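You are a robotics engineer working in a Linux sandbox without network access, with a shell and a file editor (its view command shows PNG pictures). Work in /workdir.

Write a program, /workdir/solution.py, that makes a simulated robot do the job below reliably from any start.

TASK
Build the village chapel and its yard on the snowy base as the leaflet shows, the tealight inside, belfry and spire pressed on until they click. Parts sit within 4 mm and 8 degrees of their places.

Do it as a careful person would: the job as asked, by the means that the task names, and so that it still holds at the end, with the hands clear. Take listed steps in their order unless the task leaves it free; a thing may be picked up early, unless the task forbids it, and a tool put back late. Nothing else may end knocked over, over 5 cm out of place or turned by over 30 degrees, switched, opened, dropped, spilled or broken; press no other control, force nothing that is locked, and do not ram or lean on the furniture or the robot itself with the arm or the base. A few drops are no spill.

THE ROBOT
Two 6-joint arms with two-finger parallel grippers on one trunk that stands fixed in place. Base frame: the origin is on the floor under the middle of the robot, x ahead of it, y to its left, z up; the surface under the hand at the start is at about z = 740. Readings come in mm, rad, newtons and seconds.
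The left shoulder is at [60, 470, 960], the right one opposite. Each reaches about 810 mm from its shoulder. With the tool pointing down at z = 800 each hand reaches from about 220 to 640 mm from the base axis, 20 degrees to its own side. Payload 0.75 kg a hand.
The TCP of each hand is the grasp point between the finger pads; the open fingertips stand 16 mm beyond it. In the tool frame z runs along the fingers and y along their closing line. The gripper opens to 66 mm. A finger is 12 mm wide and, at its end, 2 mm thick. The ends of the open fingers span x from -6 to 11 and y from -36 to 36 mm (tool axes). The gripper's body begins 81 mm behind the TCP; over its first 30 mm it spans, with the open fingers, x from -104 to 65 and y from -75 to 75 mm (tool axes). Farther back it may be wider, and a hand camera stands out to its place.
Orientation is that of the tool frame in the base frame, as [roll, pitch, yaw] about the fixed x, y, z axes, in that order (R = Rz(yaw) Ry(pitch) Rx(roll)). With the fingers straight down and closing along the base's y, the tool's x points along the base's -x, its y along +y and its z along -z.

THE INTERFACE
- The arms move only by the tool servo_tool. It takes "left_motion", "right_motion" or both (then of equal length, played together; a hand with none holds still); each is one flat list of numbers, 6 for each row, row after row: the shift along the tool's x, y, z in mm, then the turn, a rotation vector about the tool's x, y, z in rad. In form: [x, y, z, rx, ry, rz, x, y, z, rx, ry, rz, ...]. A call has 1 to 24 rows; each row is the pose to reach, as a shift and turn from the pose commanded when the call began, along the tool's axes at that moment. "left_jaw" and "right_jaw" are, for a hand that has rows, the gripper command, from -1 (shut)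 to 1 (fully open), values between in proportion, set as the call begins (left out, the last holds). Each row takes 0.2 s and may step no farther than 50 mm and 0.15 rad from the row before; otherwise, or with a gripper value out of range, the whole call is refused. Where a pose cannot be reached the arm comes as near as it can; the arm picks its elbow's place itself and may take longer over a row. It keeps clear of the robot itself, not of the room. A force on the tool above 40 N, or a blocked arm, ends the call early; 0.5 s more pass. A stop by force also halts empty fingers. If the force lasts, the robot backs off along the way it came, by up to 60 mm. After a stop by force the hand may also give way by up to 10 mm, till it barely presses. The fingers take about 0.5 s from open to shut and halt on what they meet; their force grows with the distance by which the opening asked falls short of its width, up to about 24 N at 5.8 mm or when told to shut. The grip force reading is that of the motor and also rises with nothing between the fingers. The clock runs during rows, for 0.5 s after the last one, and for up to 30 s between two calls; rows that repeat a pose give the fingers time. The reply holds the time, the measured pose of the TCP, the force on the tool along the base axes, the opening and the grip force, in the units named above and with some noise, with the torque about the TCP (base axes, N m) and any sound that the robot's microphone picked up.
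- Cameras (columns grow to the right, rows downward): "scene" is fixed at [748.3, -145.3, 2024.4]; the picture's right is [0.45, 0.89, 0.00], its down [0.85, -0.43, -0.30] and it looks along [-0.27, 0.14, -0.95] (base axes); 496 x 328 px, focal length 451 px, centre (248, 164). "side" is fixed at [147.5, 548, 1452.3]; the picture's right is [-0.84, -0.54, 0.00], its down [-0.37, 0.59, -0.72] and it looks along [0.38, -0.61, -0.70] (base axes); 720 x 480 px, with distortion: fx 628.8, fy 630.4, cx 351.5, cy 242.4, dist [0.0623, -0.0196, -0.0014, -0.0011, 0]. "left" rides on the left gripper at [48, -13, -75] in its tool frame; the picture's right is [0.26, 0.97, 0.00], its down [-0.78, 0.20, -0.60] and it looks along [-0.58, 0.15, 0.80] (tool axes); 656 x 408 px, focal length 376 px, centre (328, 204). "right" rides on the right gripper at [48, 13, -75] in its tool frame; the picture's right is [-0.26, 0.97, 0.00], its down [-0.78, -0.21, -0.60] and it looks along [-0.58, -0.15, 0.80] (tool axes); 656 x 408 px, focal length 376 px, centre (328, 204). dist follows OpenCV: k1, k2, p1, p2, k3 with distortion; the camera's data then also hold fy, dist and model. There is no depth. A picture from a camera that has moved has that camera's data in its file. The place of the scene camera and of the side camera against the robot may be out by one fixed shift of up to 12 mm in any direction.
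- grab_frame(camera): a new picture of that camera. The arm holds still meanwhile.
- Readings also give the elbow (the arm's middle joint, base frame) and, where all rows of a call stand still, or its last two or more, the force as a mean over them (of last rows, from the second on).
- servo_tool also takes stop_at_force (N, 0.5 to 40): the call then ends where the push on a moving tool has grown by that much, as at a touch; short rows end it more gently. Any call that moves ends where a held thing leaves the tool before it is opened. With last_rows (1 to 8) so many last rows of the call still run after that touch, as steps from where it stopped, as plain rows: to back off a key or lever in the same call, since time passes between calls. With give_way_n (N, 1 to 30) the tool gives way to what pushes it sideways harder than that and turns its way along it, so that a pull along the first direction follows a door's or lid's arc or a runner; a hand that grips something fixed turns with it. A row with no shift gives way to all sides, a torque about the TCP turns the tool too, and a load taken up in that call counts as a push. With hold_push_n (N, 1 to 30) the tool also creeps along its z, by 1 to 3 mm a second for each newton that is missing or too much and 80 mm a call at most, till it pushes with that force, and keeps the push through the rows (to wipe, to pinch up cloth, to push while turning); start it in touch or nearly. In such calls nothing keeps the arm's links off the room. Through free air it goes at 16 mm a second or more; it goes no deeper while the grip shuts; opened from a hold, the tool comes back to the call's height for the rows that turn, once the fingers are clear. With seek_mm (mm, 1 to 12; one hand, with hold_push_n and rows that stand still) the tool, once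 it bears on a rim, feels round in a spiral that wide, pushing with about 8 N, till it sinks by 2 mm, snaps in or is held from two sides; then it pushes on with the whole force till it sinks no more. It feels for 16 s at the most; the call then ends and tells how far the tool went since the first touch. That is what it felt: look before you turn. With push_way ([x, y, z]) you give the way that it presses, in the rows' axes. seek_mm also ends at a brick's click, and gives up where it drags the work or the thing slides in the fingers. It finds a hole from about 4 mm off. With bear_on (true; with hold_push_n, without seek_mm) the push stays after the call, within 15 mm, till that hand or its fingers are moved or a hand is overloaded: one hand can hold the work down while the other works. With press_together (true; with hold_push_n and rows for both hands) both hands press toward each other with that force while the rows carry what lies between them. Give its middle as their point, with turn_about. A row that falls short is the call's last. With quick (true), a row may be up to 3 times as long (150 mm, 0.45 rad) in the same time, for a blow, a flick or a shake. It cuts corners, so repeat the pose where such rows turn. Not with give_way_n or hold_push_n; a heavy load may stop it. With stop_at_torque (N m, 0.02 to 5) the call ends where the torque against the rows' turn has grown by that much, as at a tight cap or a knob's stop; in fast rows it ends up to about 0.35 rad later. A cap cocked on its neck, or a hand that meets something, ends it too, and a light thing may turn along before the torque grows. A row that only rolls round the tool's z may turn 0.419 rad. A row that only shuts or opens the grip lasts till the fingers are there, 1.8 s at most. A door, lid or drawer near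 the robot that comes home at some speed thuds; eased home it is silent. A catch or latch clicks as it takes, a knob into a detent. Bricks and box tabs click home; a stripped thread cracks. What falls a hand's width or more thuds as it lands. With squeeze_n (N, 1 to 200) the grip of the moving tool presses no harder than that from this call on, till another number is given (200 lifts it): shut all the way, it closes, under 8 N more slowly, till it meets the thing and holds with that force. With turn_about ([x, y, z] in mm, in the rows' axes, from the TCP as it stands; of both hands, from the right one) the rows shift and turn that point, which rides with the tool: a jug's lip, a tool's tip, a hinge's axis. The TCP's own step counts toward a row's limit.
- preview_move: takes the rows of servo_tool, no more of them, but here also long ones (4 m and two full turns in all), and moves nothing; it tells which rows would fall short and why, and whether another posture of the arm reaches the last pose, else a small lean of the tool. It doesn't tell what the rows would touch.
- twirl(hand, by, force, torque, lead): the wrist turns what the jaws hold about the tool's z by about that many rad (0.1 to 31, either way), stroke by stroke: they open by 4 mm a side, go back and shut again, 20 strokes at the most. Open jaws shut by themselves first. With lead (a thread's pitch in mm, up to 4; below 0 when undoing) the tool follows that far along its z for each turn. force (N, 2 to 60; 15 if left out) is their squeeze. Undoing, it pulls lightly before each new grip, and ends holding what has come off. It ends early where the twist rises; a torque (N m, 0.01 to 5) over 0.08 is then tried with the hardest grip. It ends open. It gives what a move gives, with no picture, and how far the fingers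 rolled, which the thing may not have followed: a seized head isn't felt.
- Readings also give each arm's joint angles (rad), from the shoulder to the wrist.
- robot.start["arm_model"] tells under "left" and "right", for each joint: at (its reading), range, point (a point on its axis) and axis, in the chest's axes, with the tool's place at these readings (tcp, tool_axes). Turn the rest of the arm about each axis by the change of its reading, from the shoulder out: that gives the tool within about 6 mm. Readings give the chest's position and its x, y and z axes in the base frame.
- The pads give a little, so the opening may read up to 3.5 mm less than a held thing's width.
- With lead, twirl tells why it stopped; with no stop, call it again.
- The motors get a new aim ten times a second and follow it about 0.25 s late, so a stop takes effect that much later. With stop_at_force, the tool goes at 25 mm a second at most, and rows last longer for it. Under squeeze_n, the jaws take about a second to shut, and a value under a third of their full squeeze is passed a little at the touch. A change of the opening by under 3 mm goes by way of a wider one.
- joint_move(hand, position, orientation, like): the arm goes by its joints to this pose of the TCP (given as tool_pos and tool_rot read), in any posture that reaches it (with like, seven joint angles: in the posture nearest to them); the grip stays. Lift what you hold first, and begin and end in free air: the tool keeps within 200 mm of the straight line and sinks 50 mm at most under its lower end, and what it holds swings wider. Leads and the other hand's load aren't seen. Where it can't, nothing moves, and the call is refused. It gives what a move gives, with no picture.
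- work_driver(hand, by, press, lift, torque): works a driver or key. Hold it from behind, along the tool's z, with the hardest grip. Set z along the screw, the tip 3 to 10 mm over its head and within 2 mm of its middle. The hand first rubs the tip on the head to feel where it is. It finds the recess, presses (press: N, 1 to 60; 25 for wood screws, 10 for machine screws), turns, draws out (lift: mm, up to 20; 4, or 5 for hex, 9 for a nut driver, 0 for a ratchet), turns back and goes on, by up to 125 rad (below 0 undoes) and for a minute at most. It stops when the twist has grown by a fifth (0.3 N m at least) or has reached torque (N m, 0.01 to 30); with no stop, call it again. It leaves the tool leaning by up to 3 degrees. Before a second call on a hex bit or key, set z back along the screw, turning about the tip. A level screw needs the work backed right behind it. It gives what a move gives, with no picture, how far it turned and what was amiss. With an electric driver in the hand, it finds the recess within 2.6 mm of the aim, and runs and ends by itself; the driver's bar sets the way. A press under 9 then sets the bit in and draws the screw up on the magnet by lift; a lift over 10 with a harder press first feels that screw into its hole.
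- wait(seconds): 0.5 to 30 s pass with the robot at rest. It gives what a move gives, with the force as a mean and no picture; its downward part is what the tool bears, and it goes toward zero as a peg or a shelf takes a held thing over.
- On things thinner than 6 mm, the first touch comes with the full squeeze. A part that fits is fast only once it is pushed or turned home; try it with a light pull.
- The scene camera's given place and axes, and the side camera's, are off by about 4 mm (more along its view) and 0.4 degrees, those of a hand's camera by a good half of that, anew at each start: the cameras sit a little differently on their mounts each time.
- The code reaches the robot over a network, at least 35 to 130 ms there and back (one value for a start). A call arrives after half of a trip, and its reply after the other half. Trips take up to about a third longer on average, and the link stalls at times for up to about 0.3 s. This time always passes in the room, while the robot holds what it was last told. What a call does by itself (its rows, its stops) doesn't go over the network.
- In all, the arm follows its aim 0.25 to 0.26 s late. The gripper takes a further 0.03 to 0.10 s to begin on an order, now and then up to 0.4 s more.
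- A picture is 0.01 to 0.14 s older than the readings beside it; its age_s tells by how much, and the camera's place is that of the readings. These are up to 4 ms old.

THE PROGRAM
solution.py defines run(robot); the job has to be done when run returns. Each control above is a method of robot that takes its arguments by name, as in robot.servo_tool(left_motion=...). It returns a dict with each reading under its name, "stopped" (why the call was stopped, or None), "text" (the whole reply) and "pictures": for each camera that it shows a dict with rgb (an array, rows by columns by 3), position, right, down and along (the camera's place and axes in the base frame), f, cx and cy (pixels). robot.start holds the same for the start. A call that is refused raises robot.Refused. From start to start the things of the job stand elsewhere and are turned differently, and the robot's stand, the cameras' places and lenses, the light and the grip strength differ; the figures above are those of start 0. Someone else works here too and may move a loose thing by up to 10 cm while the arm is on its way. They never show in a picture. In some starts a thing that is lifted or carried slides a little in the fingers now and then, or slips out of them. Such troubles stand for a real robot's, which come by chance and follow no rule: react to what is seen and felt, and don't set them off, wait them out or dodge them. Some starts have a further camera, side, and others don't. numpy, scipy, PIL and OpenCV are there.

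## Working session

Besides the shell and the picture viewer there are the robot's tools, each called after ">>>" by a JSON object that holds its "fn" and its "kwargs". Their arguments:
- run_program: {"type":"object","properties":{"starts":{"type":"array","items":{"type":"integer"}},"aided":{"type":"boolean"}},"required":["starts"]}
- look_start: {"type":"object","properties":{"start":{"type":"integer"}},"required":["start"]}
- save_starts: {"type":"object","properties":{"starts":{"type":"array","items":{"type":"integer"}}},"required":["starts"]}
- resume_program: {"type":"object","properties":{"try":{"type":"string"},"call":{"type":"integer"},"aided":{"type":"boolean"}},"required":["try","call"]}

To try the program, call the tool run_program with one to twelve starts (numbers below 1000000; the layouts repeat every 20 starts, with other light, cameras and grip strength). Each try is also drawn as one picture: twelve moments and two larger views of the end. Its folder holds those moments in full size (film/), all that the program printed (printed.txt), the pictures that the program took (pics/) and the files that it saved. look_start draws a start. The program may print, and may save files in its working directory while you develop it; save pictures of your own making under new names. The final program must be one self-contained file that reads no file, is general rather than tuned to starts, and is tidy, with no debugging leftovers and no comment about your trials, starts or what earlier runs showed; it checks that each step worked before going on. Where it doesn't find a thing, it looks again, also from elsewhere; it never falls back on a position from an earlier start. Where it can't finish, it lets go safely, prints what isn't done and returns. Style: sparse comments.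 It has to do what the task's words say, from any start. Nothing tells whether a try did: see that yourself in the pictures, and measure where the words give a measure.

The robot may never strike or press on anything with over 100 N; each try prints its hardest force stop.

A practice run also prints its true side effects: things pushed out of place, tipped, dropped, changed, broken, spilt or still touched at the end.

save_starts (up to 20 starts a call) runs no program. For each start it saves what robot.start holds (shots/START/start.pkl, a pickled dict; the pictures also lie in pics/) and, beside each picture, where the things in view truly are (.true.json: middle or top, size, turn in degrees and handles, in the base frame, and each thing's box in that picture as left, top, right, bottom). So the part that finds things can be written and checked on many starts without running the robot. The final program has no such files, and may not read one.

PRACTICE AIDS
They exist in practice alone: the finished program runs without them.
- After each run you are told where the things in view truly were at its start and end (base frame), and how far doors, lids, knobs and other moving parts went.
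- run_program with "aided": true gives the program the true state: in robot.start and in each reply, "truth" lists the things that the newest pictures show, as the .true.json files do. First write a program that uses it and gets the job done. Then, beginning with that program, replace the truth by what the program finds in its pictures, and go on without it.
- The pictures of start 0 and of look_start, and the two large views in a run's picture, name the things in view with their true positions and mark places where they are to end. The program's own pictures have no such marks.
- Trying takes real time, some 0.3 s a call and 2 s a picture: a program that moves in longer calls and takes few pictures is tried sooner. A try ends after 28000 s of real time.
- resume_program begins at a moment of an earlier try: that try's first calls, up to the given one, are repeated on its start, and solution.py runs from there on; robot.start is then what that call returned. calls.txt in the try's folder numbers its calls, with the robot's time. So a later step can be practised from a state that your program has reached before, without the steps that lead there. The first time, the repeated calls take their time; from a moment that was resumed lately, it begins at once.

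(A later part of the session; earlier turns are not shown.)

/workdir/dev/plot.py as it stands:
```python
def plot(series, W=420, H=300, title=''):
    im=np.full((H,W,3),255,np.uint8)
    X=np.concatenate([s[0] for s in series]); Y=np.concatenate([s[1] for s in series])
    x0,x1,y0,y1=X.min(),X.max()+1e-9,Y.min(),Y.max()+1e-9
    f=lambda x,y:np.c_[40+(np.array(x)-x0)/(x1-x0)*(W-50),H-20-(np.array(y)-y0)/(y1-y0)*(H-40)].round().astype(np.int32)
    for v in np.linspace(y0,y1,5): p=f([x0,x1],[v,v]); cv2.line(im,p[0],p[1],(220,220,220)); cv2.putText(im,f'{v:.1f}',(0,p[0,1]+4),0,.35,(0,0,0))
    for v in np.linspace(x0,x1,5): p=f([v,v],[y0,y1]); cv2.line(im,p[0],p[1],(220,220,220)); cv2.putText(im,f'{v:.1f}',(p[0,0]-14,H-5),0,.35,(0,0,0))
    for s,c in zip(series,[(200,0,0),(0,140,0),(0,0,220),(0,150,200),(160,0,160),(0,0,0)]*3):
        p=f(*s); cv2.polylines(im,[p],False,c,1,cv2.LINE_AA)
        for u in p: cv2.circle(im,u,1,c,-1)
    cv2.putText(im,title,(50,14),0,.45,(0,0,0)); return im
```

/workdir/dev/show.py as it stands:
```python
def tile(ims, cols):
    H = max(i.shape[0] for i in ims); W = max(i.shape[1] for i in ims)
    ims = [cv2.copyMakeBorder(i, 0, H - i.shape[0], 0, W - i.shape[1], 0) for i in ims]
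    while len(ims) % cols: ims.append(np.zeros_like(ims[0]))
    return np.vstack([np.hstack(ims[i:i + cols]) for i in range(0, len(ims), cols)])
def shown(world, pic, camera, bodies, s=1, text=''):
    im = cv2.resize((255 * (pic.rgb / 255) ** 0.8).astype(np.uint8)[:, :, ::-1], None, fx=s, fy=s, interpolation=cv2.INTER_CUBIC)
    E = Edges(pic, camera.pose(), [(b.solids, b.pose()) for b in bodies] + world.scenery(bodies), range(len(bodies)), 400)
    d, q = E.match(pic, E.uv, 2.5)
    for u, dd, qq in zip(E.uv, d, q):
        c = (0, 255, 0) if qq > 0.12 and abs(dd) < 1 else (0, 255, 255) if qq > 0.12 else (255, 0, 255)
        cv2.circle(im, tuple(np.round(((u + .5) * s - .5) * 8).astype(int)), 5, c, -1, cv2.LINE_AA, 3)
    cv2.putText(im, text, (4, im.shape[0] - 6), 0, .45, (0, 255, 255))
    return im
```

```bash
cd /workdir; cat src/d_parts.py src/e_world.py
```

```text
# ---------------------------------------------------------------- the kit
# Parts have z = 0 at their lowest point; the base, rack and strip have it at their top.

CHAPEL_X, TAB = -20, 10
GABLE_SLOTS = {"door gable": -12, "window gable": 62}
FENCE_SLOTS = [(-113, -42, 90), (-72, -82, 0), (40, -82, 0), (113, -42, 90)]
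HOLES = {"tree 1": (-106, 65), "tree 2": (96, 16), "tall tree": (80, 68), "lantern": (-72, -46), "snowman": (50, -40)}
RACKED = ["fence 1", "fence 2", "fence 3", "fence 4", "wall 1", "wall 2", "door gable", "window gable"]
LINED_UP = ["snowman", "tree 1", "tree 2", "lantern", "tall tree"]
RECESS, EAVES, RIDGE, BELFRY = 6.0, 45.5, 76.2, 32.1
TOP, BOTH = (1,), (0, 1)


def base_shape():
    marks = [(rect(CHAPEL_X, y, 50.6, 5.6), HOLE, TOP) for y in GABLE_SLOTS.values()]
    marks += [(rect(x, y, *((4.6, 56.6) if a else (56.6, 4.6))), HOLE, TOP) for x, y, a in FENCE_SLOTS]
    marks += [(disc(x, y, 3.1, 12), HOLE, TOP) for x, y in HOLES.values()]
    marks += [(rect(CHAPEL_X, -31 - 18 * i, 26, 14), STONE, TOP) for i in range(4)]
    marks += [(disc(CHAPEL_X, 25, 18.3, 32), SHADE, TOP)]
    return ([Prism(rect(0, 0, 250, 190), -14.7, 0, SNOW, marks=marks, side=SHADE, step=6),
             Prism(rect(0, 0, 254, 194), -20, -14.7, WOOD, step=12)], [block((-127, 127), (-97, 97), (-20, 0))])


def board_shape(w, h):
    return [Prism(rect(0, 0, w, h), -16.4, 0, WOOD, step=6)], [block((-w / 2, w / 2), (-h / 2, h / 2), (-16.4, 0))]


def leaflet_shape():
    lean = turn(EX, 60)
    return ([Prism(rect(0, 152, 420, 297), -2, 0, PAPER, lean, step=10)],
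            [apply(lean, block((-215, 215), (0, 305), (-20, 2)))])


def plate(poly, half, paint, marks=(), more=()):
    return ([Prism(poly, -half, half, paint, UPRIGHT, marks), *more],
            [np.array([(x, y, z) for x, z in poly for y in (-half, half)], float)])


def gable_shape(marks):
    return plate(mirrored([(25, 0), (25, TAB), (50, TAB), (50, 65.6), (40.1, 75.5), (40.1, 42.6), (33.9, 42.6),
                           (33.9, 81.7), (0, 115.7)]), 2.5, BLUE, marks)


def window(y, r):
    return [(disc(0, y, r, 20), WHITE, BOTH), (disc(0, y, r - 2.2, 20), GOLD, BOTH)]


def wall_shape():
    marks = [(arch(x, 13.8 + t, 46.3 - t, 9.7 - t), paint, BOTH) for x in (-16, 16) for t, paint in ((0, WHITE), (2.2, GOLD))]
    return plate(mirrored([(33.9, 0), (33.9, 33), (40.1, 33), (40.1, 0), (50, 0), (50, 64)]), 2.5, BLUE, marks)


def fence_shape():
    poly = [(-28, 0), (28, 0)]
    for x in (24, 12, 0, -12, -24):
        poly += [(x + 4, 13)] * (x < 24) + [(x + 4, 35.5), (x, 40), (x - 4, 35.5)] + [(x - 4, 13)] * (x > -24)
    return plate(poly, 2, WHITE, more=[Prism(rect(0, 29, 50, 3.6), -1.9, 1.9, WHITE, UPRIGHT)])


def peg(z, height):
    return [(3.8, z, WOOD), (3.8, z + height - 2.6, WOOD), (2.8, z + height, WOOD), (0, z + height, WOOD)]


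def roof_shape():
    slabs = [(0, 60), (60.6, 0), (64, 3.4), (0, 66.9), (-64, 3.4), (-60.6, 0)]
    ridge = [(7.7, 61.6), (7.7, RIDGE), (-7.7, RIDGE), (-7.7, 61.6), (0, 64.6)]
    return ([Prism(slabs, -56, 56, SNOW, UPRIGHT, step=4), Prism(ridge, -56, 56, RED, UPRIGHT), Lathe(peg(RIDGE, 12.5))],
            [np.array([(x, y, z) for x, z in poly for y in (-56, 56)], float) for poly in (slabs, ridge)]
            + [rounded((4, RIDGE), (4, RIDGE + 12.5))])


def figure(paint, rows, *hulls):
    return [Lathe([(0, 0, paint), (2.75, 0, paint), (2.75, TAB, paint)] + rows)], [rounded(*rows) for rows in hulls]


def tree_shape(paint, r, z, top):
    return figure(WOOD, [(7.3, TAB, WOOD), (7.3, 17, paint), (r, z, paint), (2, top, paint), (0, top, paint)],
                  [(3, 0), (r, z), (2, top)])


def ball(r, z, a0, a1, n):
    return [(r * np.cos(a), z + r * np.sin(a), WHITE) for a in np.linspace(a0, a1, n) * DEG]


SHAPES = {
    "base": base_shape(), "rack": board_shape(116, 311), "strip": board_shape(280, 40), "leaflet": leaflet_shape(),
    "door gable": gable_shape([(arch(0, TAB, 61, 15.2), WHITE, TOP), (arch(0, TAB, 57.6, 11.8), RED, TOP)] + window(80.8, 10.3)),
    "window gable": gable_shape(window(60.7, 19.2)),
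    "wall": wall_shape(), "fence": fence_shape(), "roof": roof_shape(),
    "tealight": ([Lathe([(0, 0, WAX), (18, 0, WAX), (18, 23.7, WHITE), (2.4, 23.7, GOLD), (4.4, 29.2, GOLD),
                         (0.8, 42, GOLD), (0, 42, GOLD)])], [rounded((18, 0), (18, 24)), rounded((4.5, 24), (3, 42))]),
    "belfry": ([Lathe([(0, 0, WAX), (14, 0, WAX), (14, BELFRY, WHITE)] + peg(BELFRY, 10))],
               [rounded((14, 0), (14, BELFRY)), rounded((4, BELFRY), (4, BELFRY + 11))]),
    "spire": ([Lathe([(0, 0, GOLD), (15.7, 0, GOLD), (15.7, 11.7, GOLD), (5.75, 28.9, GOLD), (0.6, 54, GOLD), (0, 54, GOLD)])],
              [rounded((15.7, 0), (15.7, 11.7), (5.8, 29)), rounded((5.8, 29), (1, 55))]),
    "lantern": figure(BLACK, [(6.4, TAB, BLACK), (6.4, 15.9, BLACK), (2.4, 23.4, BLACK), (2.4, 64.1, GOLD), (6.6, 64.1, GOLD),
                              (8.4, 77.9, BLACK), (8.5, 77.9, BLACK), (0.3, 87.4, BLACK)],
                      [(3, 0), (6.4, 10), (6.4, 16), (3, 64)], [(6.6, 64), (8.5, 78), (1, 87.4)]),
    "snowman": figure(WHITE, ball(13.4, 23.6, -66, 52, 8)[:-1] + [(8.9, 34.2, RED), (8.9, 37.2, RED)]
                      + ball(9.5, 42.3, -30, 40, 5)[:-1] + [(6.5, 49.4, BLACK), (8.7, 49.4, BLACK), (8.7, 50.6, BLACK),
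                                                           (5.7, 50.6, BLACK), (5.7, 60.4, BLACK), (0, 60.4, BLACK)],
                      [(3, 0), (13.4, 20), (13.4, 27), (9, 36)], [(9, 36), (9.5, 42), (8.7, 51)], [(5.7, 51), (5.7, 60.4)]),
    "tree": tree_shape(GREEN, 15.8, 24.6, 70), "tall tree": tree_shape(TINSEL, 18.9, 21.2, 100),
}


def kind(name):
    return name.rstrip(" 1234")


def finger_hulls():
    blade = np.vstack([block((-0.7, 8.3), (0, 1.5), (15, 15)), block((-24.3, 20.7), (6, 23.9), (-40, -40))])
    knuckle = [(18.8 + x, y, z - 52.2) for x, z in disc(0, 0, 10.6, 8) for y in (5.7, 25.6)]
    knuckle = np.vstack([knuckle, block((-25.5, 18.5), (5.7, 24), (-64, -40)), block((-18, 20), (-1, 20), (-81, -70))])
    return [[Hull(blade * [1, s, 1], FINGER, traced=-20), Hull(knuckle * [1, s, 1], HIDDEN)] for s in (1, -1)]


def palm_hulls(sign):
    bracket = [(x, y, z) for x, z in ((-101, -97), (-113, -120), (-70, -144), (-57, -120), (-30, -142), (-30, -124))
               for y in (-24, 24)]
    return [Hull(points, HIDDEN) for points in (block((-26, 36), (-75, 75), (-110, -81)), np.array(bracket, float),
                                                block((-34, 34), (-32, 32), (-220, -105)),
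                                                block((47, 65), (4 * sign, 25 * sign), (-92, -77)))]


FINGERS = finger_hulls()
LIMBS = [Hull(block((-42, 42), (-42, 42), (-30, UPPER + 30)), HIDDEN), Hull(block((-34, 34), (-38, 38), (-30, FORE + 20)), HIDDEN)]
FURNITURE = [Hull(block((230, 1000), (-900, 900), (600, TABLE_Z))), Hull(block((-300, 185), (-700, 700), (600, 840))),
             Hull(block((500, 1000), (-900, -430), (600, 900)))]

PLACES = {
    "tealight": pose((CHAPEL_X, 25, -RECESS)), "roof": pose((CHAPEL_X, 25, EAVES)),
    "belfry": pose((CHAPEL_X, 25, EAVES + RIDGE)), "spire": pose((CHAPEL_X, 25, EAVES + RIDGE + BELFRY)),
    "wall 1": pose((CHAPEL_X + 37, 25, 0)) @ turn(EZ, 90), "wall 2": pose((CHAPEL_X - 37, 25, 0)) @ turn(EZ, 90),
    **{name: pose((CHAPEL_X, y, -TAB)) for name, y in GABLE_SLOTS.items()},
    **{name: pose((x, y, -TAB)) for name, (x, y) in HOLES.items()},
    **{f"fence {4 - i}": pose((x, y, -TAB)) @ turn(EZ, a) for i, (x, y, a) in enumerate(FENCE_SLOTS)},
}


# ---------------------------------------------------------------- where things are

def spread(x, y, z, rx, ry, rz):
    """Standard deviations of a pose, from mm and degrees."""
    return np.array([x, y, z, rx * DEG, ry * DEG, rz * DEG])


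def lattice(*axes):
    return np.stack(np.meshgrid(*axes, indexing="ij"), -1).reshape(-1, len(axes))


class Frame:
    """A body or camera, posed against a parent, with six entries in the common estimate."""

    def __init__(self, world, name, parent=None, T=None, sd=np.zeros(6)):
        self.world, self.name, self.kind = world, name, kind(name)
        self.solids, hulls = SHAPES.get(self.kind, ([], []))
        self.hulls = [Hull(points) for points in hulls]
        self.cols = world.allot(self, 6)
        self.put(parent, T, sd)

    def put(self, parent, T, sd):
        self.parent, self.T = parent, T
        self.world.P[self.cols] = self.world.P[:, self.cols] = 0
        self.loosen(sd)

    def loosen(self, sd, about=np.eye(4)):
        """Allow for an unseen shift and turn about a frame that is given in this one."""
        A = carried(inv(about)) * sd
        self.world.P[self.cols, self.cols] += A @ A.T

    def attach(self, parent):
        """Change the parent, and keep the pose and what is known of it."""
        T, J = self.pose(), self.jacobian()
        if parent is not None:
            T = inv(parent.pose()) @ T
            J = J - carried(T) @ parent.jacobian()
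        A = np.eye(len(self.world.P))
        A[self.cols] = J
        self.world.P = A @ self.world.P @ A.T
        self.parent, self.T = parent, T

    def known(self):
        return self.T is not None and (self.parent is None or self.parent.known())

    def pose(self):
        return self.T if self.parent is None else self.parent.pose() @ self.T

    def jacobian(self):
        J = np.zeros((6, len(self.world.P))) if self.parent is None else carried(self.T) @ self.parent.jacobian()
        J[:, self.cols] += np.eye(6)
        return J

    def state(self):
        return self.T

    def correct(self, state, d):
        self.T = None if state is None else nudge(state, d)


class Finger:
    def __init__(self, arm, sign):
        self.arm, self.sign, self.solids = arm, sign, FINGERS[sign < 0]

    def offset(self):
        return pose((0, self.sign * self.arm.gap / 2, 0))

    def pose(self):
        return self.arm.pose() @ self.offset()

    def jacobian(self):
        return carried(self.offset()) @ self.arm.jacobian()


class View:
    """The edges of some bodies in one picture, as functions of a whitened change u of the estimate."""

    def __init__(self, world, pic, camera, bodies):
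        self.world, self.pic, self.bodies, self.frames = world, pic, bodies, [camera] + bodies
        A = np.vstack([f.jacobian() for f in self.frames])
        self.misfit = np.r_[spread(*[0.03] * 3, *[0.01] * 3), np.tile(spread(*[0.1] * 3, *[0.12] * 3), len(bodies))] ** 2
        self.L = np.linalg.cholesky(A @ world.P @ A.T + np.diag(self.misfit))
        self.white = np.linalg.inv(self.L).T
        self.gain = world.P @ A.T @ self.white
        self.before = [f.state() for f in world.frames]
        self.u = np.zeros(len(A))
        self.poses = [f.pose() for f in self.frames]

    def move(self, u):
        self.u = u
        self.world.correct(self.gain @ u, self.before)
        extra = (self.misfit * (self.white @ u)).reshape(-1, 6)
        self.poses = [nudge(f.pose(), d) for f, d in zip(self.frames, extra)]

    def edges(self, most=220):
        items = [(b.solids, T) for b, T in zip(self.bodies, self.poses[1:])] + self.world.scenery(self.bodies)
        return Edges(self.pic, self.poses[0], items, range(len(self.bodies)), most)

    def points(self, E):
        """The edge points in the camera's frame, and how they move with u."""
        Xc, ways = np.zeros((len(E.X), 3)), np.zeros((len(E.X), 3, len(self.u)))
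        for i, T in enumerate(self.poses[1:]):
            k, M, L = E.owner == i, inv(self.poses[0]) @ T, self.L[6 * i + 6:6 * i + 12]
            Xc[k] = apply(M, E.X[k])
            ways[k] = M[:3, :3] @ (L[:3] + np.cross(L[3:].T, E.X[k, None]).transpose(0, 2, 1))
        return Xc, ways - self.L[:3] - np.cross(self.L[3:6].T, Xc[:, None]).transpose(0, 2, 1)

    def pixels(self, E):
        Xc, ways = self.points(E)
        G = self.pic.f / Xc[:, 2:, None] * (ways[:, :2] - Xc[:, :2, None] / Xc[:, 2:, None] * ways[:, 2:])
        return self.pic.project(Xc), G

    def weights(self, E):
        return np.where(E.crease, 0.3, 1) * np.where(np.isin(E.paint, (GREEN, TINSEL)).any(0), 0.3, 1)

    def lock(self):
        """Search the picture along the estimate's least certain modes; gives the doubt left, in pixels."""
        E = self.edges(120)
        if (~E.crease).sum() < 12:
            return None
        G = self.pixels(E)[1]
        _, size, modes = np.linalg.svd(G.reshape(-1, len(self.u)) / np.sqrt(len(G)), full_matrices=False)
        n = min(3, (size > 1.3).sum())
        if n == 0:
            return size[0]
        step = max(2.0, (np.prod(5.6 * size[:n]) / 50000) ** (1 / n))
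        grid = lattice(*[np.arange(-int(2.8 * s / step + 0.5), 2.8 * s / step + 0.5) * step / s for s in size[:n]])
        Xc, ways = self.points(E)
        score = E.agreement(self.pic, Xc, ways @ modes[:n].T, grid) * np.exp(-0.015 * (grid ** 2).sum(1))
        self.move(grid[score.argmax()] @ modes[:n])
        return max(step / 2, size[n])

    def fit(self):
        """Bring the model's edges onto the picture's; gives the share of them that were met."""
        doubt = self.lock()
        if doubt is None:
            return None
        reach = np.clip(2.5 * doubt + 1, 2.5, 10)
        while True:
            E = self.edges()
            if (~E.crease).sum() < 12:
                return None
            d, quality = E.match(self.pic, E.uv, reach)
            goal = (E.uv * E.n).sum(1) + d
            for _ in range(4):
                uv, G = self.pixels(E)
                r, J = goal - (uv * E.n).sum(1), np.einsum("ni,nij->nj", E.n, G)
                w = quality * (quality > 0.1) * self.weights(E) / (1 + (r / (0.35 * reach)) ** 2) ** 2
                self.H = J.T * w @ J + np.eye(len(self.u))
                self.move(self.u + np.linalg.solve(self.H, J.T * w @ r - self.u))
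            if reach <= 2:
                self.met = (quality > 0.12) & (abs(r) < np.where(self.weights(E) < 1, 1.6, 1.0))
                self.E = E
                return self.met[~E.crease].mean()
            reach = max(2, reach * 0.55)

    def accept(self):
        self.world.P -= self.gain @ (np.eye(len(self.u)) - np.linalg.inv(self.H)) @ self.gain.T

    def reject(self):
        self.move(0 * self.u)


class World:
    """One Kalman estimate of the arms' errors, the cameras' mounts and all the bodies."""

    def __init__(self):
        self.P, self.frames, self.arms, self.bodies = np.zeros((0, 0)), [], {}, {}
        for name in ["base", "rack", "strip", "leaflet", "roof", "tealight", "belfry", "spire"] + RACKED + LINED_UP:
            self.bodies[name] = Frame(self, name)
        for i, name in enumerate(RACKED):
            self[name].put(self["rack"], pose((0, 39 * i - 136.5, -10.3)), spread(0.3, 0.3, 0.1, 0.4, 0.1, 0.2))
        for i, name in enumerate(LINED_UP):
            self[name].put(self["strip"], pose((60 * i - 120, 0, -10.3)), spread(0.3, 0.3, 0.1, 0.7, 0.7, 0))

    def __getitem__(self, name):
        return self.bodies[name]

    def allot(self, frame, n):
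        self.frames.append(frame)
        self.P = np.pad(self.P, (0, n))
        return slice(len(self.P) - n, len(self.P))

    def correct(self, dx, states=None):
        for frame, state in zip(self.frames, states or [f.state() for f in self.frames]):
            frame.correct(state, dx[frame.cols])

    def measure(self, J, error, sd):
        """Take in that J times the change of the estimate is error."""
        K = self.P @ J.T @ np.linalg.inv(J @ self.P @ J.T + np.diag(np.square(sd)))
        self.P -= K @ J @ self.P
        self.P = (self.P + self.P.T) / 2
        self.correct(K @ error)

    def present(self):
        return [b for b in self.bodies.values() if b.known()]

    def carried_by(self, parent):
        return [b for b in self.present() if b.parent is parent]

    def scenery(self, but=()):
        shown = self.present() + [f for arm in self.arms.values() for f in arm.fingers]
        return [(b.solids, b.pose()) for b in shown if b not in but] + [x for arm in self.arms.values() for x in arm.limbs()]

    def register(self, pic, camera, bodies, enough=0.5):
        """Fit bodies to a picture: True if they are seen, False if they aren't, None if out of view."""
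        view = View(self, pic, camera, bodies)
        share = view.fit()
        if share is None or share < enough:
            view.reject()
            return None if share is None else False
        view.accept()
        return True

    def scan(self, pic, camera, body, box, yaws=(0,), step=2.0):
        """The best place for a body, with what it carries, that stands on the table inside a box; and its score."""
        group, kept = [body] + self.carried_by(body), body.T
        body.T = np.eye(4)
        group += [b for b in self.carried_by(body) if b not in group]
        local = [b.pose() for b in group]
        body.T = kept
        T, others = camera.pose(), self.scenery(group)
        height = TABLE_Z - min(0, body.solids[-1].box[:, 2].min()) * (body.kind in ("base", "rack", "strip"))
        tile = 0.3 * (T[2, 3] - TABLE_Z)
        mids = [np.linspace(lo, hi, 2 * int((hi - lo) / tile) + 3)[1::2] for lo, hi in box]
        grid = lattice(*[np.arange(lo - m[0], m[0] - lo, step * tile / 0.3 / pic.f) for (lo, _), m in zip(box, mids)])
        best = (0, None)
        for x, y, yaw in lattice(*mids, yaws):
            where = pose((x, y, height)) @ turn(EZ, yaw)
            poses = np.array([where @ M for M in local])
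            E = Edges(pic, T, [(b.solids, M) for b, M in zip(group, poses)], range(len(group)), 150)
            if (~E.crease).sum() >= 12:
                M = (inv(T) @ poses)[E.owner]
                Xc = np.einsum("nij,nj->ni", M[:, :3, :3], E.X) + M[:, :3, 3]
                score = E.agreement(pic, Xc, np.tile(T[:2, :3].T, (len(Xc), 1, 1)), grid)
                if score.max() > best[0]:
                    best = (score.max(), pose((*grid[score.argmax()], 0)) @ where)
        return best
```

```bash
cd /workdir; cat src/f_arm.py src/g_plan.py; cat dev/env.py dev/sim.py
```

```text
# ---------------------------------------------------------------- arms

ARM_DOUBT = np.r_[0.02, 0.02, 0.025, 0.04, 0.04, 0.04, 7, 7, 4]
SLACK = spread(0.5, 0.5, 0.5, 0.12, 0.12, 0.12)
PLAY = np.array([3.0, 21.0, 8.0, 2.2, 3.5, 4.5]) / 1000
JITTER = np.array([1.0, 2.0, 2.0, 2.0, 2.5, 2.5]) / 1000
OPEN = 66.0


def limb_frame(a, b, side):
    z = (b - a) / norm(b - a)
    return pose(a, np.array([np.cross(side, z), side, z]).T)


class Arm:
    """One arm: where it truly is, and how to bring it somewhere in spite of its friction."""

    def __init__(self, world, robot, side):
        self.world, self.robot, self.side, self.chain = world, robot, side, Chain(side)
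        world.arms[side] = self
        self.cols = world.allot(self, 15)
        self.error = np.zeros(15)  # joint offsets, shift of the shoulder, slack at the tool
        world.P[self.cols, self.cols] = np.diag(np.r_[ARM_DOUBT, SLACK] ** 2)
        mount = turn(EZ, 15 * self.chain.sign) @ pose((50, 0, -75)) @ turn(EY, -37) @ turn(EZ, 90)
        self.camera = Frame(world, "camera", self, mount, spread(2.2, 2.2, 2.2, 0.25, 0.25, 0.25))
        self.fingers, self.palm = [Finger(self, 1), Finger(self, -1)], palm_hulls(self.chain.sign)
        self.clouds = [np.vstack([h.cloud(step) for h, step in hulls]) for hulls in (
            zip(FINGERS[0], (4.5, 8)), [(h, 14) for h in self.palm], [(LIMBS[0], 35)], [(LIMBS[1], 25)])]
        self.q = self.chain.read(robot.start, side)
        self.command, self.jaw = self.q.copy(), OPEN
        self.friction = np.c_[np.zeros(6), PLAY]  # middle and half width of each joint's dead band
        self.friction_doubt = np.array([np.diag([0.006, 0.2 * p]) ** 2 for p in PLAY])
        self.note(robot.start)

    def known(self):
        return True

    def state(self):
        return self.error

    def correct(self, state, d):
        self.error, self.now = state + d, None

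    def pose(self, q=None):
        if q is not None:
            return pose(self.error[6:9]) @ nudge(self.chain.tool(q + self.error[:6]), self.error[9:])
        if self.now is None:
            self.now = self.pose(self.q)
        return self.now

    def jacobian(self):
        J = np.zeros((6, len(self.world.P)))
        J[:, self.cols] = np.c_[self.chain.jacobian(self.q + self.error[:6]),
                                np.vstack([self.pose()[:3, :3].T, np.zeros((3, 3))]), np.eye(6)]
        return J

    def solve(self, T, near=None):
        """The readings at which the tool is truly at T, or None."""
        q = self.chain.solve(pose(-self.error[6:9]) @ T @ inv(nudge(np.eye(4), self.error[9:])), near)
        if q is None:
            return None
        q = q - self.error[:6]
        return q if q[2] > ELBOW + 0.1 else None

    def links(self, q):
        _, points, axes = self.chain.joints(q + self.error[:6])
        points = points + self.error[6:9]
        return limb_frame(points[1], points[2], axes[1]), limb_frame(points[2], points[4], axes[2])

    def limbs(self):
        return [(self.palm, self.pose())] + [([h], T) for h, T in zip(LIMBS, self.links(self.q))]

    def other(self):
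        return self.world.arms[SIDES[self.side == "left"]]

    def note(self, reading):
        q = self.chain.read(reading, self.side)
        keep = min(0.975, np.exp(-norm(q - self.q) / 0.5))
        k = slice(self.cols.start + 9, self.cols.stop)
        self.world.P[k] *= keep
        self.world.P[:, k] *= keep
        self.world.P[k, k] += np.diag((1 - keep ** 2) * SLACK ** 2)
        self.error = self.error * np.r_[np.ones(9), np.full(6, keep)]
        self.q, self.now = q, None
        self.gap, self.grip = reading[self.side + "_finger_gap"], reading[self.side + "_grip_force"]
        self.force = np.array(reading[self.side + "_wrist_force"])

    def heard(self, reply):
        for arm in self.world.arms.values():
            arm.note(reply)
        self.reply = reply

    def anchor(self):
        """Make the commanded pose a known one."""
        T = self.chain.tool(self.q + self.middle(self.q))
        reply = self.robot.joint_move(hand=self.side, position=T[:3, 3].tolist(),
                                      orientation=Rotation.from_matrix(T[:3, :3]).as_euler("xyz").tolist(),
                                      like=np.insert(self.q, 2, 0).tolist())
        self.command = self.q + self.middle(self.q)
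        self.heard(reply)

    def send(self, commands, jaw=None, **options):
        """Command these joint angles in turn; False if the robot stopped short."""
        rows, last, T = [], self.command, self.chain.tool(self.command)
        for q in commands:
            d = between(T, self.chain.tool(q))
            n = int(max(norm(d[:3]) / 44, norm(d[3:]) / 0.125, abs(q - last).max() / 0.2)) + 1
            rows += [last + (q - last) * (i + 1) / n for i in range(n)]
            last, T = q, self.chain.tool(q)
        if jaw is not None:
            self.jaw = jaw
            options[self.side + "_jaw"] = float(np.clip(jaw / 33 - 1, -1, 1))
        for i in range(0, len(rows), 24):
            T = self.chain.tool(self.command)
            motion = np.ravel([between(T, self.chain.tool(q)) for q in rows[i:i + 24]])
            self.heard(self.robot.servo_tool(**{self.side + "_motion": motion.tolist()}, **options))
            self.command = rows[i:i + 24][-1]
            if self.reply["stopped"]:
                self.command = self.q.copy()
                self.friction_doubt[:, 0, 0] += 0.01 ** 2
                return False
        return True

    def middle(self, q):
        """How far the command must lie off these angles, at the middle of the dead bands."""
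        lever = norm(self.chain.tool(q)[:2, 3] - self.chain.shoulder[:2])
        return self.friction[:, 0] + np.array([0, -0.038 * (lever - 200), 0.017 * (lever - 320), 0, 0, 0]) / 1000

    def aims(self, path):
        """Commands that take the joints along a path, and the way that each last turns."""
        last, way, commands = self.q, np.zeros(6), []
        for q in path:
            turns = abs(q - last) > 0.6 * JITTER
            way, last = np.where(turns, np.sign(q - last), way), np.where(turns, q, last)
            commands.append(q + self.middle(q) + way * self.friction[:, 1])
        return commands, way

    def follow(self, path, free=True, **options):
        before = self.q
        commands, way = self.aims(path)
        if not self.send(commands + commands[-1:], **options):
            return False
        self.friction_doubt[:, 0, 0] += (0.0005 + 0.012 * min(norm(self.q - before), 0.6)) ** 2
        for j in np.flatnonzero(way) if free else ():
            short = path[-1][j] - self.q[j]
            if abs(self.q[j] - before[j]) > JITTER[j] or short * way[j] > 0:
                h, P = np.array([1, way[j]]), self.friction_doubt[j]
                gain = P @ h / (h @ P @ h + JITTER[j] ** 2)
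                self.friction[j] += gain * short
                self.friction_doubt[j] = P - np.outer(gain, h @ P) + np.diag([0, 0.0002 ** 2])
        self.friction[:, 1] = np.clip(self.friction[:, 1], 0.4 * PLAY, 1.8 * PLAY)
        return True

    def line(self, T, step, start=None):
        """Readings along the straight way to T, or None."""
        start = self.pose() if start is None else start
        d = between(start, T)
        n = int(max(norm(d[:3]) / step, norm(d[3:]) / (step / 250))) + 1
        path = [self.q]
        for i in range(n):
            path.append(self.solve(nudge(start, d * (i + 1) / n), path[-1]))
            if path[-1] is None:
                return None
        return path[1:]

    def slide(self, T, step=12, **options):
        path = self.line(T, step)
        return path is not None and self.follow(path, **options)

    def settle(self, T, within=0.7, tries=3, point=np.zeros(3)):
        """Bring the tool to T, till a point of it is that near to where it should be."""
        for _ in range(tries):
            d = between(self.pose(), T)
            if norm(d[:3] + np.cross(d[3:], point)) < within and norm(d[3:]) < within / 80:
                return True
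            if not self.slide(T):
                return False
        return True

    def set_jaw(self, gap, **options):
        return self.send([self.q + self.middle(self.q)] * 4, jaw=gap, **options)

    def picture(self):
        return Picture(self.robot.grab_frame(camera=self.side)["pictures"][self.side])


# ---------------------------------------------------------------- planning

PAD = np.array([3.8, 0, 10.5])


class Room:
    """What one arm, and what it carries, has to keep clear of."""

    def __init__(self, arm, skip=(), extra=(), alone=False, near=False):
        world, other = arm.world, arm.other()
        self.arm = arm
        hulls = [(h, np.eye(4), 0) for h in FURNITURE] + [(h, T, 0) for body, T in extra for h in body.hulls]
        hulls += [(h, b.pose(), 0) for b in world.present() if b not in skip and b.parent is not arm for h in b.hulls]
        if not alone:
            parts = other.limbs() + [(f.solids, f.pose()) for f in other.fingers]
            hulls += [(h, T, 0 if near else 25) for solids, T in parts for h in solids]
        self.planes = [(h.planes @ inv(T) - [0, 0, 0, margin]).astype(np.float32) for h, T, margin in hulls]
        self.middles = np.array([apply(T, h.middle) for h, T, _ in hulls])
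        self.radii = np.array([h.radius + margin for h, _, margin in hulls])
        self.all, self.first = np.vstack(self.planes), np.cumsum([0] + [len(p) for p in self.planes[:-1]])
        held = [apply(b.T, h.cloud(7)) for b in world.carried_by(arm) for h in b.hulls]
        self.load = np.vstack(held) if held else None

    def distance(self, X, most=30.0):
        middle = (X.min(0) + X.max(0)) / 2
        radius = norm(X - middle).max() + most
        near = np.maximum.reduceat(self.all[:, :3] @ middle + self.all[:, 3], self.first) < radius
        near = np.flatnonzero(near & (norm(self.middles - middle) < self.radii + radius))
        X = np.vstack([X.T, np.ones(len(X))]).astype(np.float32)
        return min([most] + [(self.planes[i] @ X).max(0).min() for i in near])

    def hand(self, T, gap):
        finger = self.arm.clouds[0] + [0, gap / 2, 0]
        return min(self.distance(apply(T, np.vstack([finger, finger * [1, -1, 1]]))),
                   self.distance(apply(T, self.arm.clouds[1])) - 2)

    def clearance(self, q, gap, loaded=True):
        T = self.arm.pose(q)
        found = [self.hand(T, gap)] + [self.distance(apply(M, X)) for M, X in zip(self.arm.links(q), self.arm.clouds[2:])]
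        return min(found + [self.distance(apply(T, self.load))] if loaded and self.load is not None else found)

    def steps(self, a, b, step):
        n = int(abs(b - a) @ [600, 600, 450, 200, 250, 120] / 1.5 / step) + 1
        return [a + (b - a) * (i + 1) / n for i in range(n)]

    def route(self, goal, gap):
        """Joint angles at the corners of a free way to the goal, or None."""
        arm = self.arm
        ends = [arm.q, goal]
        at_ends = [self.clearance(q, gap) for q in ends]

        def free(a, b):
            for q in self.steps(a, b, 12)[::-1]:
                p = arm.pose(q)[:3, 3]
                need = min([20] + [c - 2 + 0.15 * norm(p - e) for c, e in zip(at_ends, tips)])
                if self.clearance(q, gap) < need:
                    return False
            return True

        tips = [arm.pose(q)[:3, 3] for q in ends]
        nodes = ends + [q for end in ends for q in retreats(arm, end)] + [home(arm)]
        length = np.array([[norm((a - b) * [6, 6, 4, 2, 2, 0.7]) + 0.2 for b in nodes] for a in nodes])
        checked = set()
        while True:
            far, before = dijkstra(length, indices=0, return_predecessors=True)
            if far[1] == np.inf:
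                return None
            way = [1]
            while way[0]:
                way.insert(0, before[way[0]])
            for i, j in zip(way, way[1:]):
                if (i, j) not in checked and not free(nodes[i], nodes[j]):
                    length[i, j] = length[j, i] = np.inf
                    break
                checked.add((i, j))
            else:
                return [nodes[i] for i in way]


def home(arm):
    return np.array([0.1, -0.25, 1.55, 0, 1.55, 0.1])


def retreats(arm, q):
    """Postures above and behind this one."""
    T = arm.pose(q)
    inward = np.r_[arm.chain.shoulder[:2] - T[:2, 3], 0]
    inward /= norm(inward)
    shifts = [up * EZ + back * inward for up, back in ((25, 0), (60, 0), (110, 15), (170, 40), (230, 90), (120, 130))]
    found = [arm.solve(pose(shift) @ T, q) for shift in shifts + [-70 * T[:3, 2] + 10 * EZ]]
    return [q for q in found if q is not None]


def awkward(q):
    """A cost for postures near full stretch, a straight wrist or a limit."""
    if q is None or not 0.12 < q[4] < 1.8 or abs(q[3]) > 2.2:
        return np.inf
    return (8 * max(0, 0.5 - (q[2] - ELBOW)) ** 2 + 6 * max(0, 0.45 - q[4]) ** 2 + 0.3 * max(0, abs(q[3]) - 1) ** 2
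            + max(0, abs(q[5]) - 2.5))


def cramped(clearance):
    return np.inf if clearance < 1.0 else 4 / clearance


def grip_pose(x, z, tilt, flip):
    """The tool in a part's frame: closing along its y, the pads at (x, z), the fingers leaning toward +x."""
    return pose((x, 0, z)) @ turn(EY, 180 - tilt) @ turn(EZ, 180 * flip) @ pose(-PAD)


ANY_WAY, TWO_WAYS = tuple(range(0, 360, 15)), (0, 180)


class Handling:
    """How a kind of part is held: pads' places, opening, width, turns that change nothing, way out and in."""

    def __init__(self, pads, opening, width, turns=ANY_WAY, facing=False, depth=TAB, most_tilt=65):
        self.pads, self.opening, self.width, self.turns = pads, opening, width, turns
        self.facing, self.depth, self.most_tilt = facing, depth, most_tilt


GABLE = Handling([(0, 100, 0), (-14, 90, 0.1), (-24, 80, 0.3), (-44.5, 58, 0.9)], 20, 5, TWO_WAYS, True, most_tilt=80)
HANDLING = {
    "door gable": GABLE, "window gable": GABLE,
    "wall": Handling([(0, 54, 0), (12, 55, 0.1), (-12, 55, 0.1), (22, 55, 0.3), (-22, 55, 0.3)], 18, 5, TWO_WAYS, depth=70),
    "fence": Handling([(0, 29.5, 0), (-12, 29.5, 0.2), (12, 29.5, 0.2), (-24, 29, 0.6), (24, 29, 0.6)], 16, 4, TWO_WAYS),
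    "roof": Handling([(x, 71, abs(x) / 40) for x in (-14, -25, -36, -47, 14)], 32, 15.4, TWO_WAYS, depth=30),
    "tealight": Handling([(0, 15, 0)], 54, 36),
    "belfry": Handling([(0, 20, 0)], 46, 28, depth=13),
    "spire": Handling([(0, 8.5, 0)], 48, 31.4, depth=12),
    "tree": Handling([(0, 42, 0)], 40, 19), "tall tree": Handling([(0, 56, 0)], 42, 22),
    "lantern": Handling([(0, 73, 0)], 32, 15),
    "snowman": Handling([(0, 43, 0)], 36, 19, facing=True),
}


def hold_cost(room, part, where, grip, rise):
    """Cost and posture for holding a part at a place, and coming there from above."""
    arm, T, gap = room.arm, where @ grip, HANDLING[part.kind].opening
    q = arm.solve(T)
    cost = awkward(q)
    if cost < np.inf:
        cost = max(cost, awkward(arm.solve(raised(T, rise), q)))
    if cost < np.inf:
        cost += cramped(min(room.clearance(q, gap, False), room.hand(raised(T, rise / 2), gap) + 2))
    return cost, q


def grips(part):
    how = HANDLING[part.kind]
    return [(cost + (tilt / 60) ** 2 + 0.1 * flip, grip_pose(x, z, tilt, flip))
            for x, z, cost in how.pads for tilt in range(0, how.most_tilt + 1, 5) for flip in (0, 1)]


def plan_carry(arm, part, target):
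    """The best (cost, grip, turn at the start, turn at the target) for one arm."""
    how, source = HANDLING[part.kind], part.pose()
    room, best = Room(arm, [part], alone=True), (np.inf,)
    for own, grip in sorted(grips(part), key=lambda g: g[0]):
        if own + 0.27 > best[0]:
            break
        there = np.array([hold_cost(room, part, target @ turn(EZ, a), grip, how.depth + 12)[0] for a in how.turns])
        if own + there.min() < best[0]:
            here = np.array([hold_cost(room, part, source @ turn(EZ, a), grip, 25)[0] for a in how.turns])
            i, j = [(here + there).argmin()] * 2 if how.facing else (here.argmin(), there.argmin())
            if own + here[i] + there[j] < best[0]:
                best = (own + here[i] + there[j], grip, how.turns[i], how.turns[j])
    return best
import pickle, json, time, sys, glob
for f in sorted(glob.glob('src/*.py')): exec(compile(open(f).read(), f, 'exec'))
exec(open('dev/plot.py').read()); exec(open('dev/show.py').read())
np.set_printoptions(suppress=True, precision=2, linewidth=200)
def truth(s): return json.load(open(f'shots/{s % 20}/pics/000_scene.true.json'))['things']
def tpose(t, z): return pose((*t['centre'][:2], z)) @ turn(EZ, t['yaw'])
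def start(s): return pickle.load(open(f'shots/{s}/start.pkl', 'rb'))
class Fake:
    def __init__(s, st): s.start = st
def laid(s):
    w = World(); rb = Fake(start(s)); A = [Arm(w, rb, x) for x in SIDES]; tr = truth(s); Z = np.zeros(6)
    w['base'].put(None, tpose(tr[0], 760), Z); w['roof'].put(None, tpose(tr[6], 740), Z); w['tealight'].put(None, tpose(tr[1], 740), Z)
    w['rack'].put(None, tpose(dict(centre=(np.array(tr[7]['centre']) + tr[3]['centre']) / 2, yaw=tr[7]['yaw']), 756.4), Z)
    w['strip'].put(None, tpose(tr[13], 756.4), Z)
    pic = Picture(rb.start['pictures']['scene']); cam = Frame(w, 'scene', None, pic.T, Z)
    w['leaflet'].put(None, w.scan(pic, cam, w['leaflet'], ((630, 780), (-150, 200)), np.arange(-110, -69, 4), 1.5)[1], Z)
    w['belfry'].put(None, pose((440, -190, 740)), Z); w['spire'].put(None, pose((440, -265, 740)), Z)
    return w, A
ORDER = ['tealight', 'window gable', 'door gable', 'wall 1', 'wall 2', 'roof', 'belfry', 'spire', 'tree 1', 'tree 2', 'tall tree', 'lantern', 'snowman', 'fence 1', 'fence 2', 'fence 3', 'fence 4']
```

View /workdir/start0/pics/000_side.png

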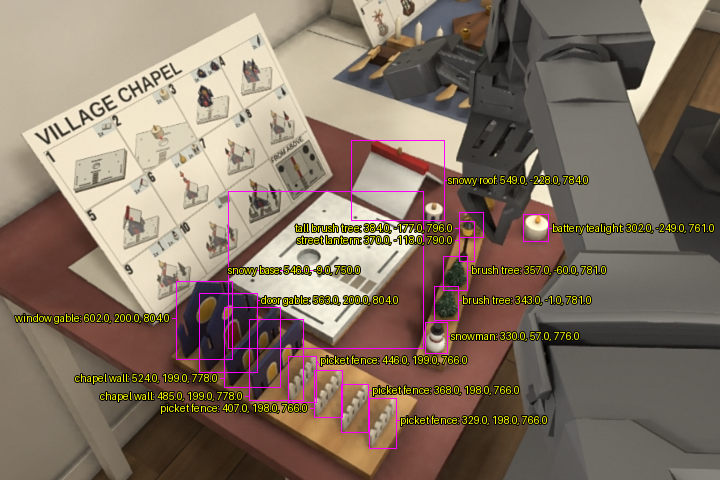

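```bash
cd /workdir; ls view | head -50; cat /tmp/a.py; cat dev/show.py dev/mont.py dev/crop.py dev/plot.py; cat dev/eA.py
```

```text
a.png
a1.png
a2.png
a3.png
b.png
g1.png
g2.png
ov0.png
ov1.png
ov2.png
p.png
exec(open('dev/env.py').read()); exec(open('dev/sim.py').read())
ims=[]; D=[]
for s in range(20):
    w,A=laid(s)
    for a in A:
        pic=Picture(a.robot.start['pictures'][a.side]); M0=a.camera.T
        v=View(w,pic,a.camera,a.fingers); sh=v.fit(); v.accept()
        d=a.camera.T[:3,3]-M0[:3,3]; sd=np.sqrt(np.diag(w.P[a.camera.cols,a.camera.cols]))
        rep=(inv(a.chain.tool(a.q))@pic.T)[:3,3]-M0[:3,3]
        if s<6 or sh<.6: print(s,a.side,round(sh,2),len(v.met),d,rep,sd[:3])
        if sh>.6: D.append(np.r_[d,rep,logm(a.camera.T[:3,:3]@M0[:3,:3].T)*1000])
        if s in(1,2,13): ims.append(shown(w,pic,a.camera,a.fingers))
D=np.array(D); print(len(D),D.mean(0),D.std(0),[np.corrcoef(D[:,i],D[:,i+3])[0,1] for i in range(3)])
cv2.imwrite('view/p.png',tile(ims,2))
def tile(ims, cols):
    H = max(i.shape[0] for i in ims); W = max(i.shape[1] for i in ims)
    ims = [cv2.copyMakeBorder(i, 0, H - i.shape[0], 0, W - i.shape[1], 0) for i in ims]
    while len(ims) % cols: ims.append(np.zeros_like(ims[0]))
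    return np.vstack([np.hstack(ims[i:i + cols]) for i in range(0, len(ims), cols)])
def shown(world, pic, camera, bodies, s=1, text=''):
    im = cv2.resize((255 * (pic.rgb / 255) ** 0.8).astype(np.uint8)[:, :, ::-1], None, fx=s, fy=s, interpolation=cv2.INTER_CUBIC)
    E = Edges(pic, camera.pose(), [(b.solids, b.pose()) for b in bodies] + world.scenery(bodies), range(len(bodies)), 400)
    d, q = E.match(pic, E.uv, 2.5)
    for u, dd, qq in zip(E.uv, d, q):
        c = (0, 255, 0) if qq > 0.12 and abs(dd) < 1 else (0, 255, 255) if qq > 0.12 else (255, 0, 255)
        cv2.circle(im, tuple(np.round(((u + .5) * s - .5) * 8).astype(int)), 5, c, -1, cv2.LINE_AA, 3)
    cv2.putText(im, text, (4, im.shape[0] - 6), 0, .45, (0, 255, 255))
    return im
import sys,cv2,numpy as np,glob
# usage: mont.py out cols scale [rot] files...
out,cols,sc=sys.argv[1],int(sys.argv[2]),float(sys.argv[3])
fs=sys.argv[4:]; rot=False
if fs[0]=='rot': rot=True; fs=fs[1:]
ims=[]
for f in fs:
    im=cv2.imread(f)
    if rot: im=im[::-1,::-1].copy()
    im=cv2.resize(im,None,fx=sc,fy=sc,interpolation=cv2.INTER_CUBIC if sc>1 else cv2.INTER_AREA)
    cv2.putText(im,f.split('/')[-1][:-4],(5,16),0,0.5,(0,255,255),1); ims.append(im)
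H=max(i.shape[0] for i in ims); W=max(i.shape[1] for i in ims)
ims=[cv2.copyMakeBorder(i,0,H-i.shape[0],0,W-i.shape[1],0) for i in ims]
while len(ims)%cols: ims.append(np.zeros_like(ims[0]))
cv2.imwrite(out,np.vstack([np.hstack(ims[i:i+cols]) for i in range(0,len(ims),cols)]))
import sys,cv2,numpy as np
# crop.py out scale file:x,y,w,h ...  (grid labelled in source px)
out,s=sys.argv[1],float(sys.argv[2]); ims=[]
for a in sys.argv[3:]:
    f,b=a.split(':'); x,y,w,h=map(int,b.split(','))
    im=cv2.imread(f)[y:y+h,x:x+w]
    im=(255*(im/255.)**0.75).astype(np.uint8)
    im=cv2.resize(im,None,fx=s,fy=s,interpolation=cv2.INTER_CUBIC)
    for u in range((x//20+1)*20,x+w,20):
        U=int((u-x+.5)*s); cv2.line(im,(U,0),(U,6),(0,255,255)); cv2.putText(im,str(u),(U-12,17),0,0.38,(0,255,255))
    for v in range((y//20+1)*20,y+h,20):
        V=int((v-y+.5)*s); cv2.line(im,(0,V),(6,V),(0,255,255)); cv2.putText(im,str(v),(8,V+4),0,0.38,(0,255,255))
    ims.append(im)
H=max(i.shape[0] for i in ims)
cv2.imwrite(out,np.hstack([cv2.copyMakeBorder(i,0,H-i.shape[0],0,4,0) for i in ims]))
def plot(series, W=420, H=300, title=''):
    im=np.full((H,W,3),255,np.uint8)
    X=np.concatenate([s[0] for s in series]); Y=np.concatenate([s[1] for s in series])
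    x0,x1,y0,y1=X.min(),X.max()+1e-9,Y.min(),Y.max()+1e-9
    f=lambda x,y:np.c_[40+(np.array(x)-x0)/(x1-x0)*(W-50),H-20-(np.array(y)-y0)/(y1-y0)*(H-40)].round().astype(np.int32)
    for v in np.linspace(y0,y1,5): p=f([x0,x1],[v,v]); cv2.line(im,p[0],p[1],(220,220,220)); cv2.putText(im,f'{v:.1f}',(0,p[0,1]+4),0,.35,(0,0,0))
    for v in np.linspace(x0,x1,5): p=f([v,v],[y0,y1]); cv2.line(im,p[0],p[1],(220,220,220)); cv2.putText(im,f'{v:.1f}',(p[0,0]-14,H-5),0,.35,(0,0,0))
    for s,c in zip(series,[(200,0,0),(0,140,0),(0,0,220),(0,150,200),(160,0,160),(0,0,0)]*3):
        p=f(*s); cv2.polylines(im,[p],False,c,1,cv2.LINE_AA)
        for u in p: cv2.circle(im,u,1,c,-1)
    cv2.putText(im,title,(50,14),0,.45,(0,0,0)); return im
import pickle
class A:
    def __init__(s, robot, side):
        s.robot, s.side, s.K = robot, side, Chain(side)
        s.c = s.K.read(robot.start, side); s.log = []
    def rows(s, qs, tag='', **kw):
        for k in range(0, len(qs), 24):
            T = s.K.tool(s.c)
            r = s.robot.servo_tool(**{s.side + '_motion': [float(x) for q in qs[k:k + 24] for x in between(T, s.K.tool(q))]}, **kw)
            s.c = qs[k:k + 24][-1]
            if r['stopped']: print(tag, r['stopped'])
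        s.note(r, tag); return r
    def note(s, r, tag):
        s.q = s.K.read(r, s.side); s.r = r
        s.log.append((tag, s.c.copy(), s.q, np.r_[r[s.side + '_wrist_force'], r[s.side + '_torque']], r['time']))
    def go(s, q, tag='go', **kw):
        n = int(max(abs(q - s.c) / [.05, .05, .06, .06, .06, .06])) + 1
        return s.rows([s.c + (q - s.c) * (i + 1) / n for i in range(n)], tag, **kw)
def tilted(K, p, tilt, yaw=0):
    a = np.arctan2(p[1] - K.shoulder[1], p[0] - 60) / DEG
    return pose(p) @ turn(EZ, a) @ turn(EY, -tilt) @ turn(EZ, yaw) @ turn(EY, 180)
```

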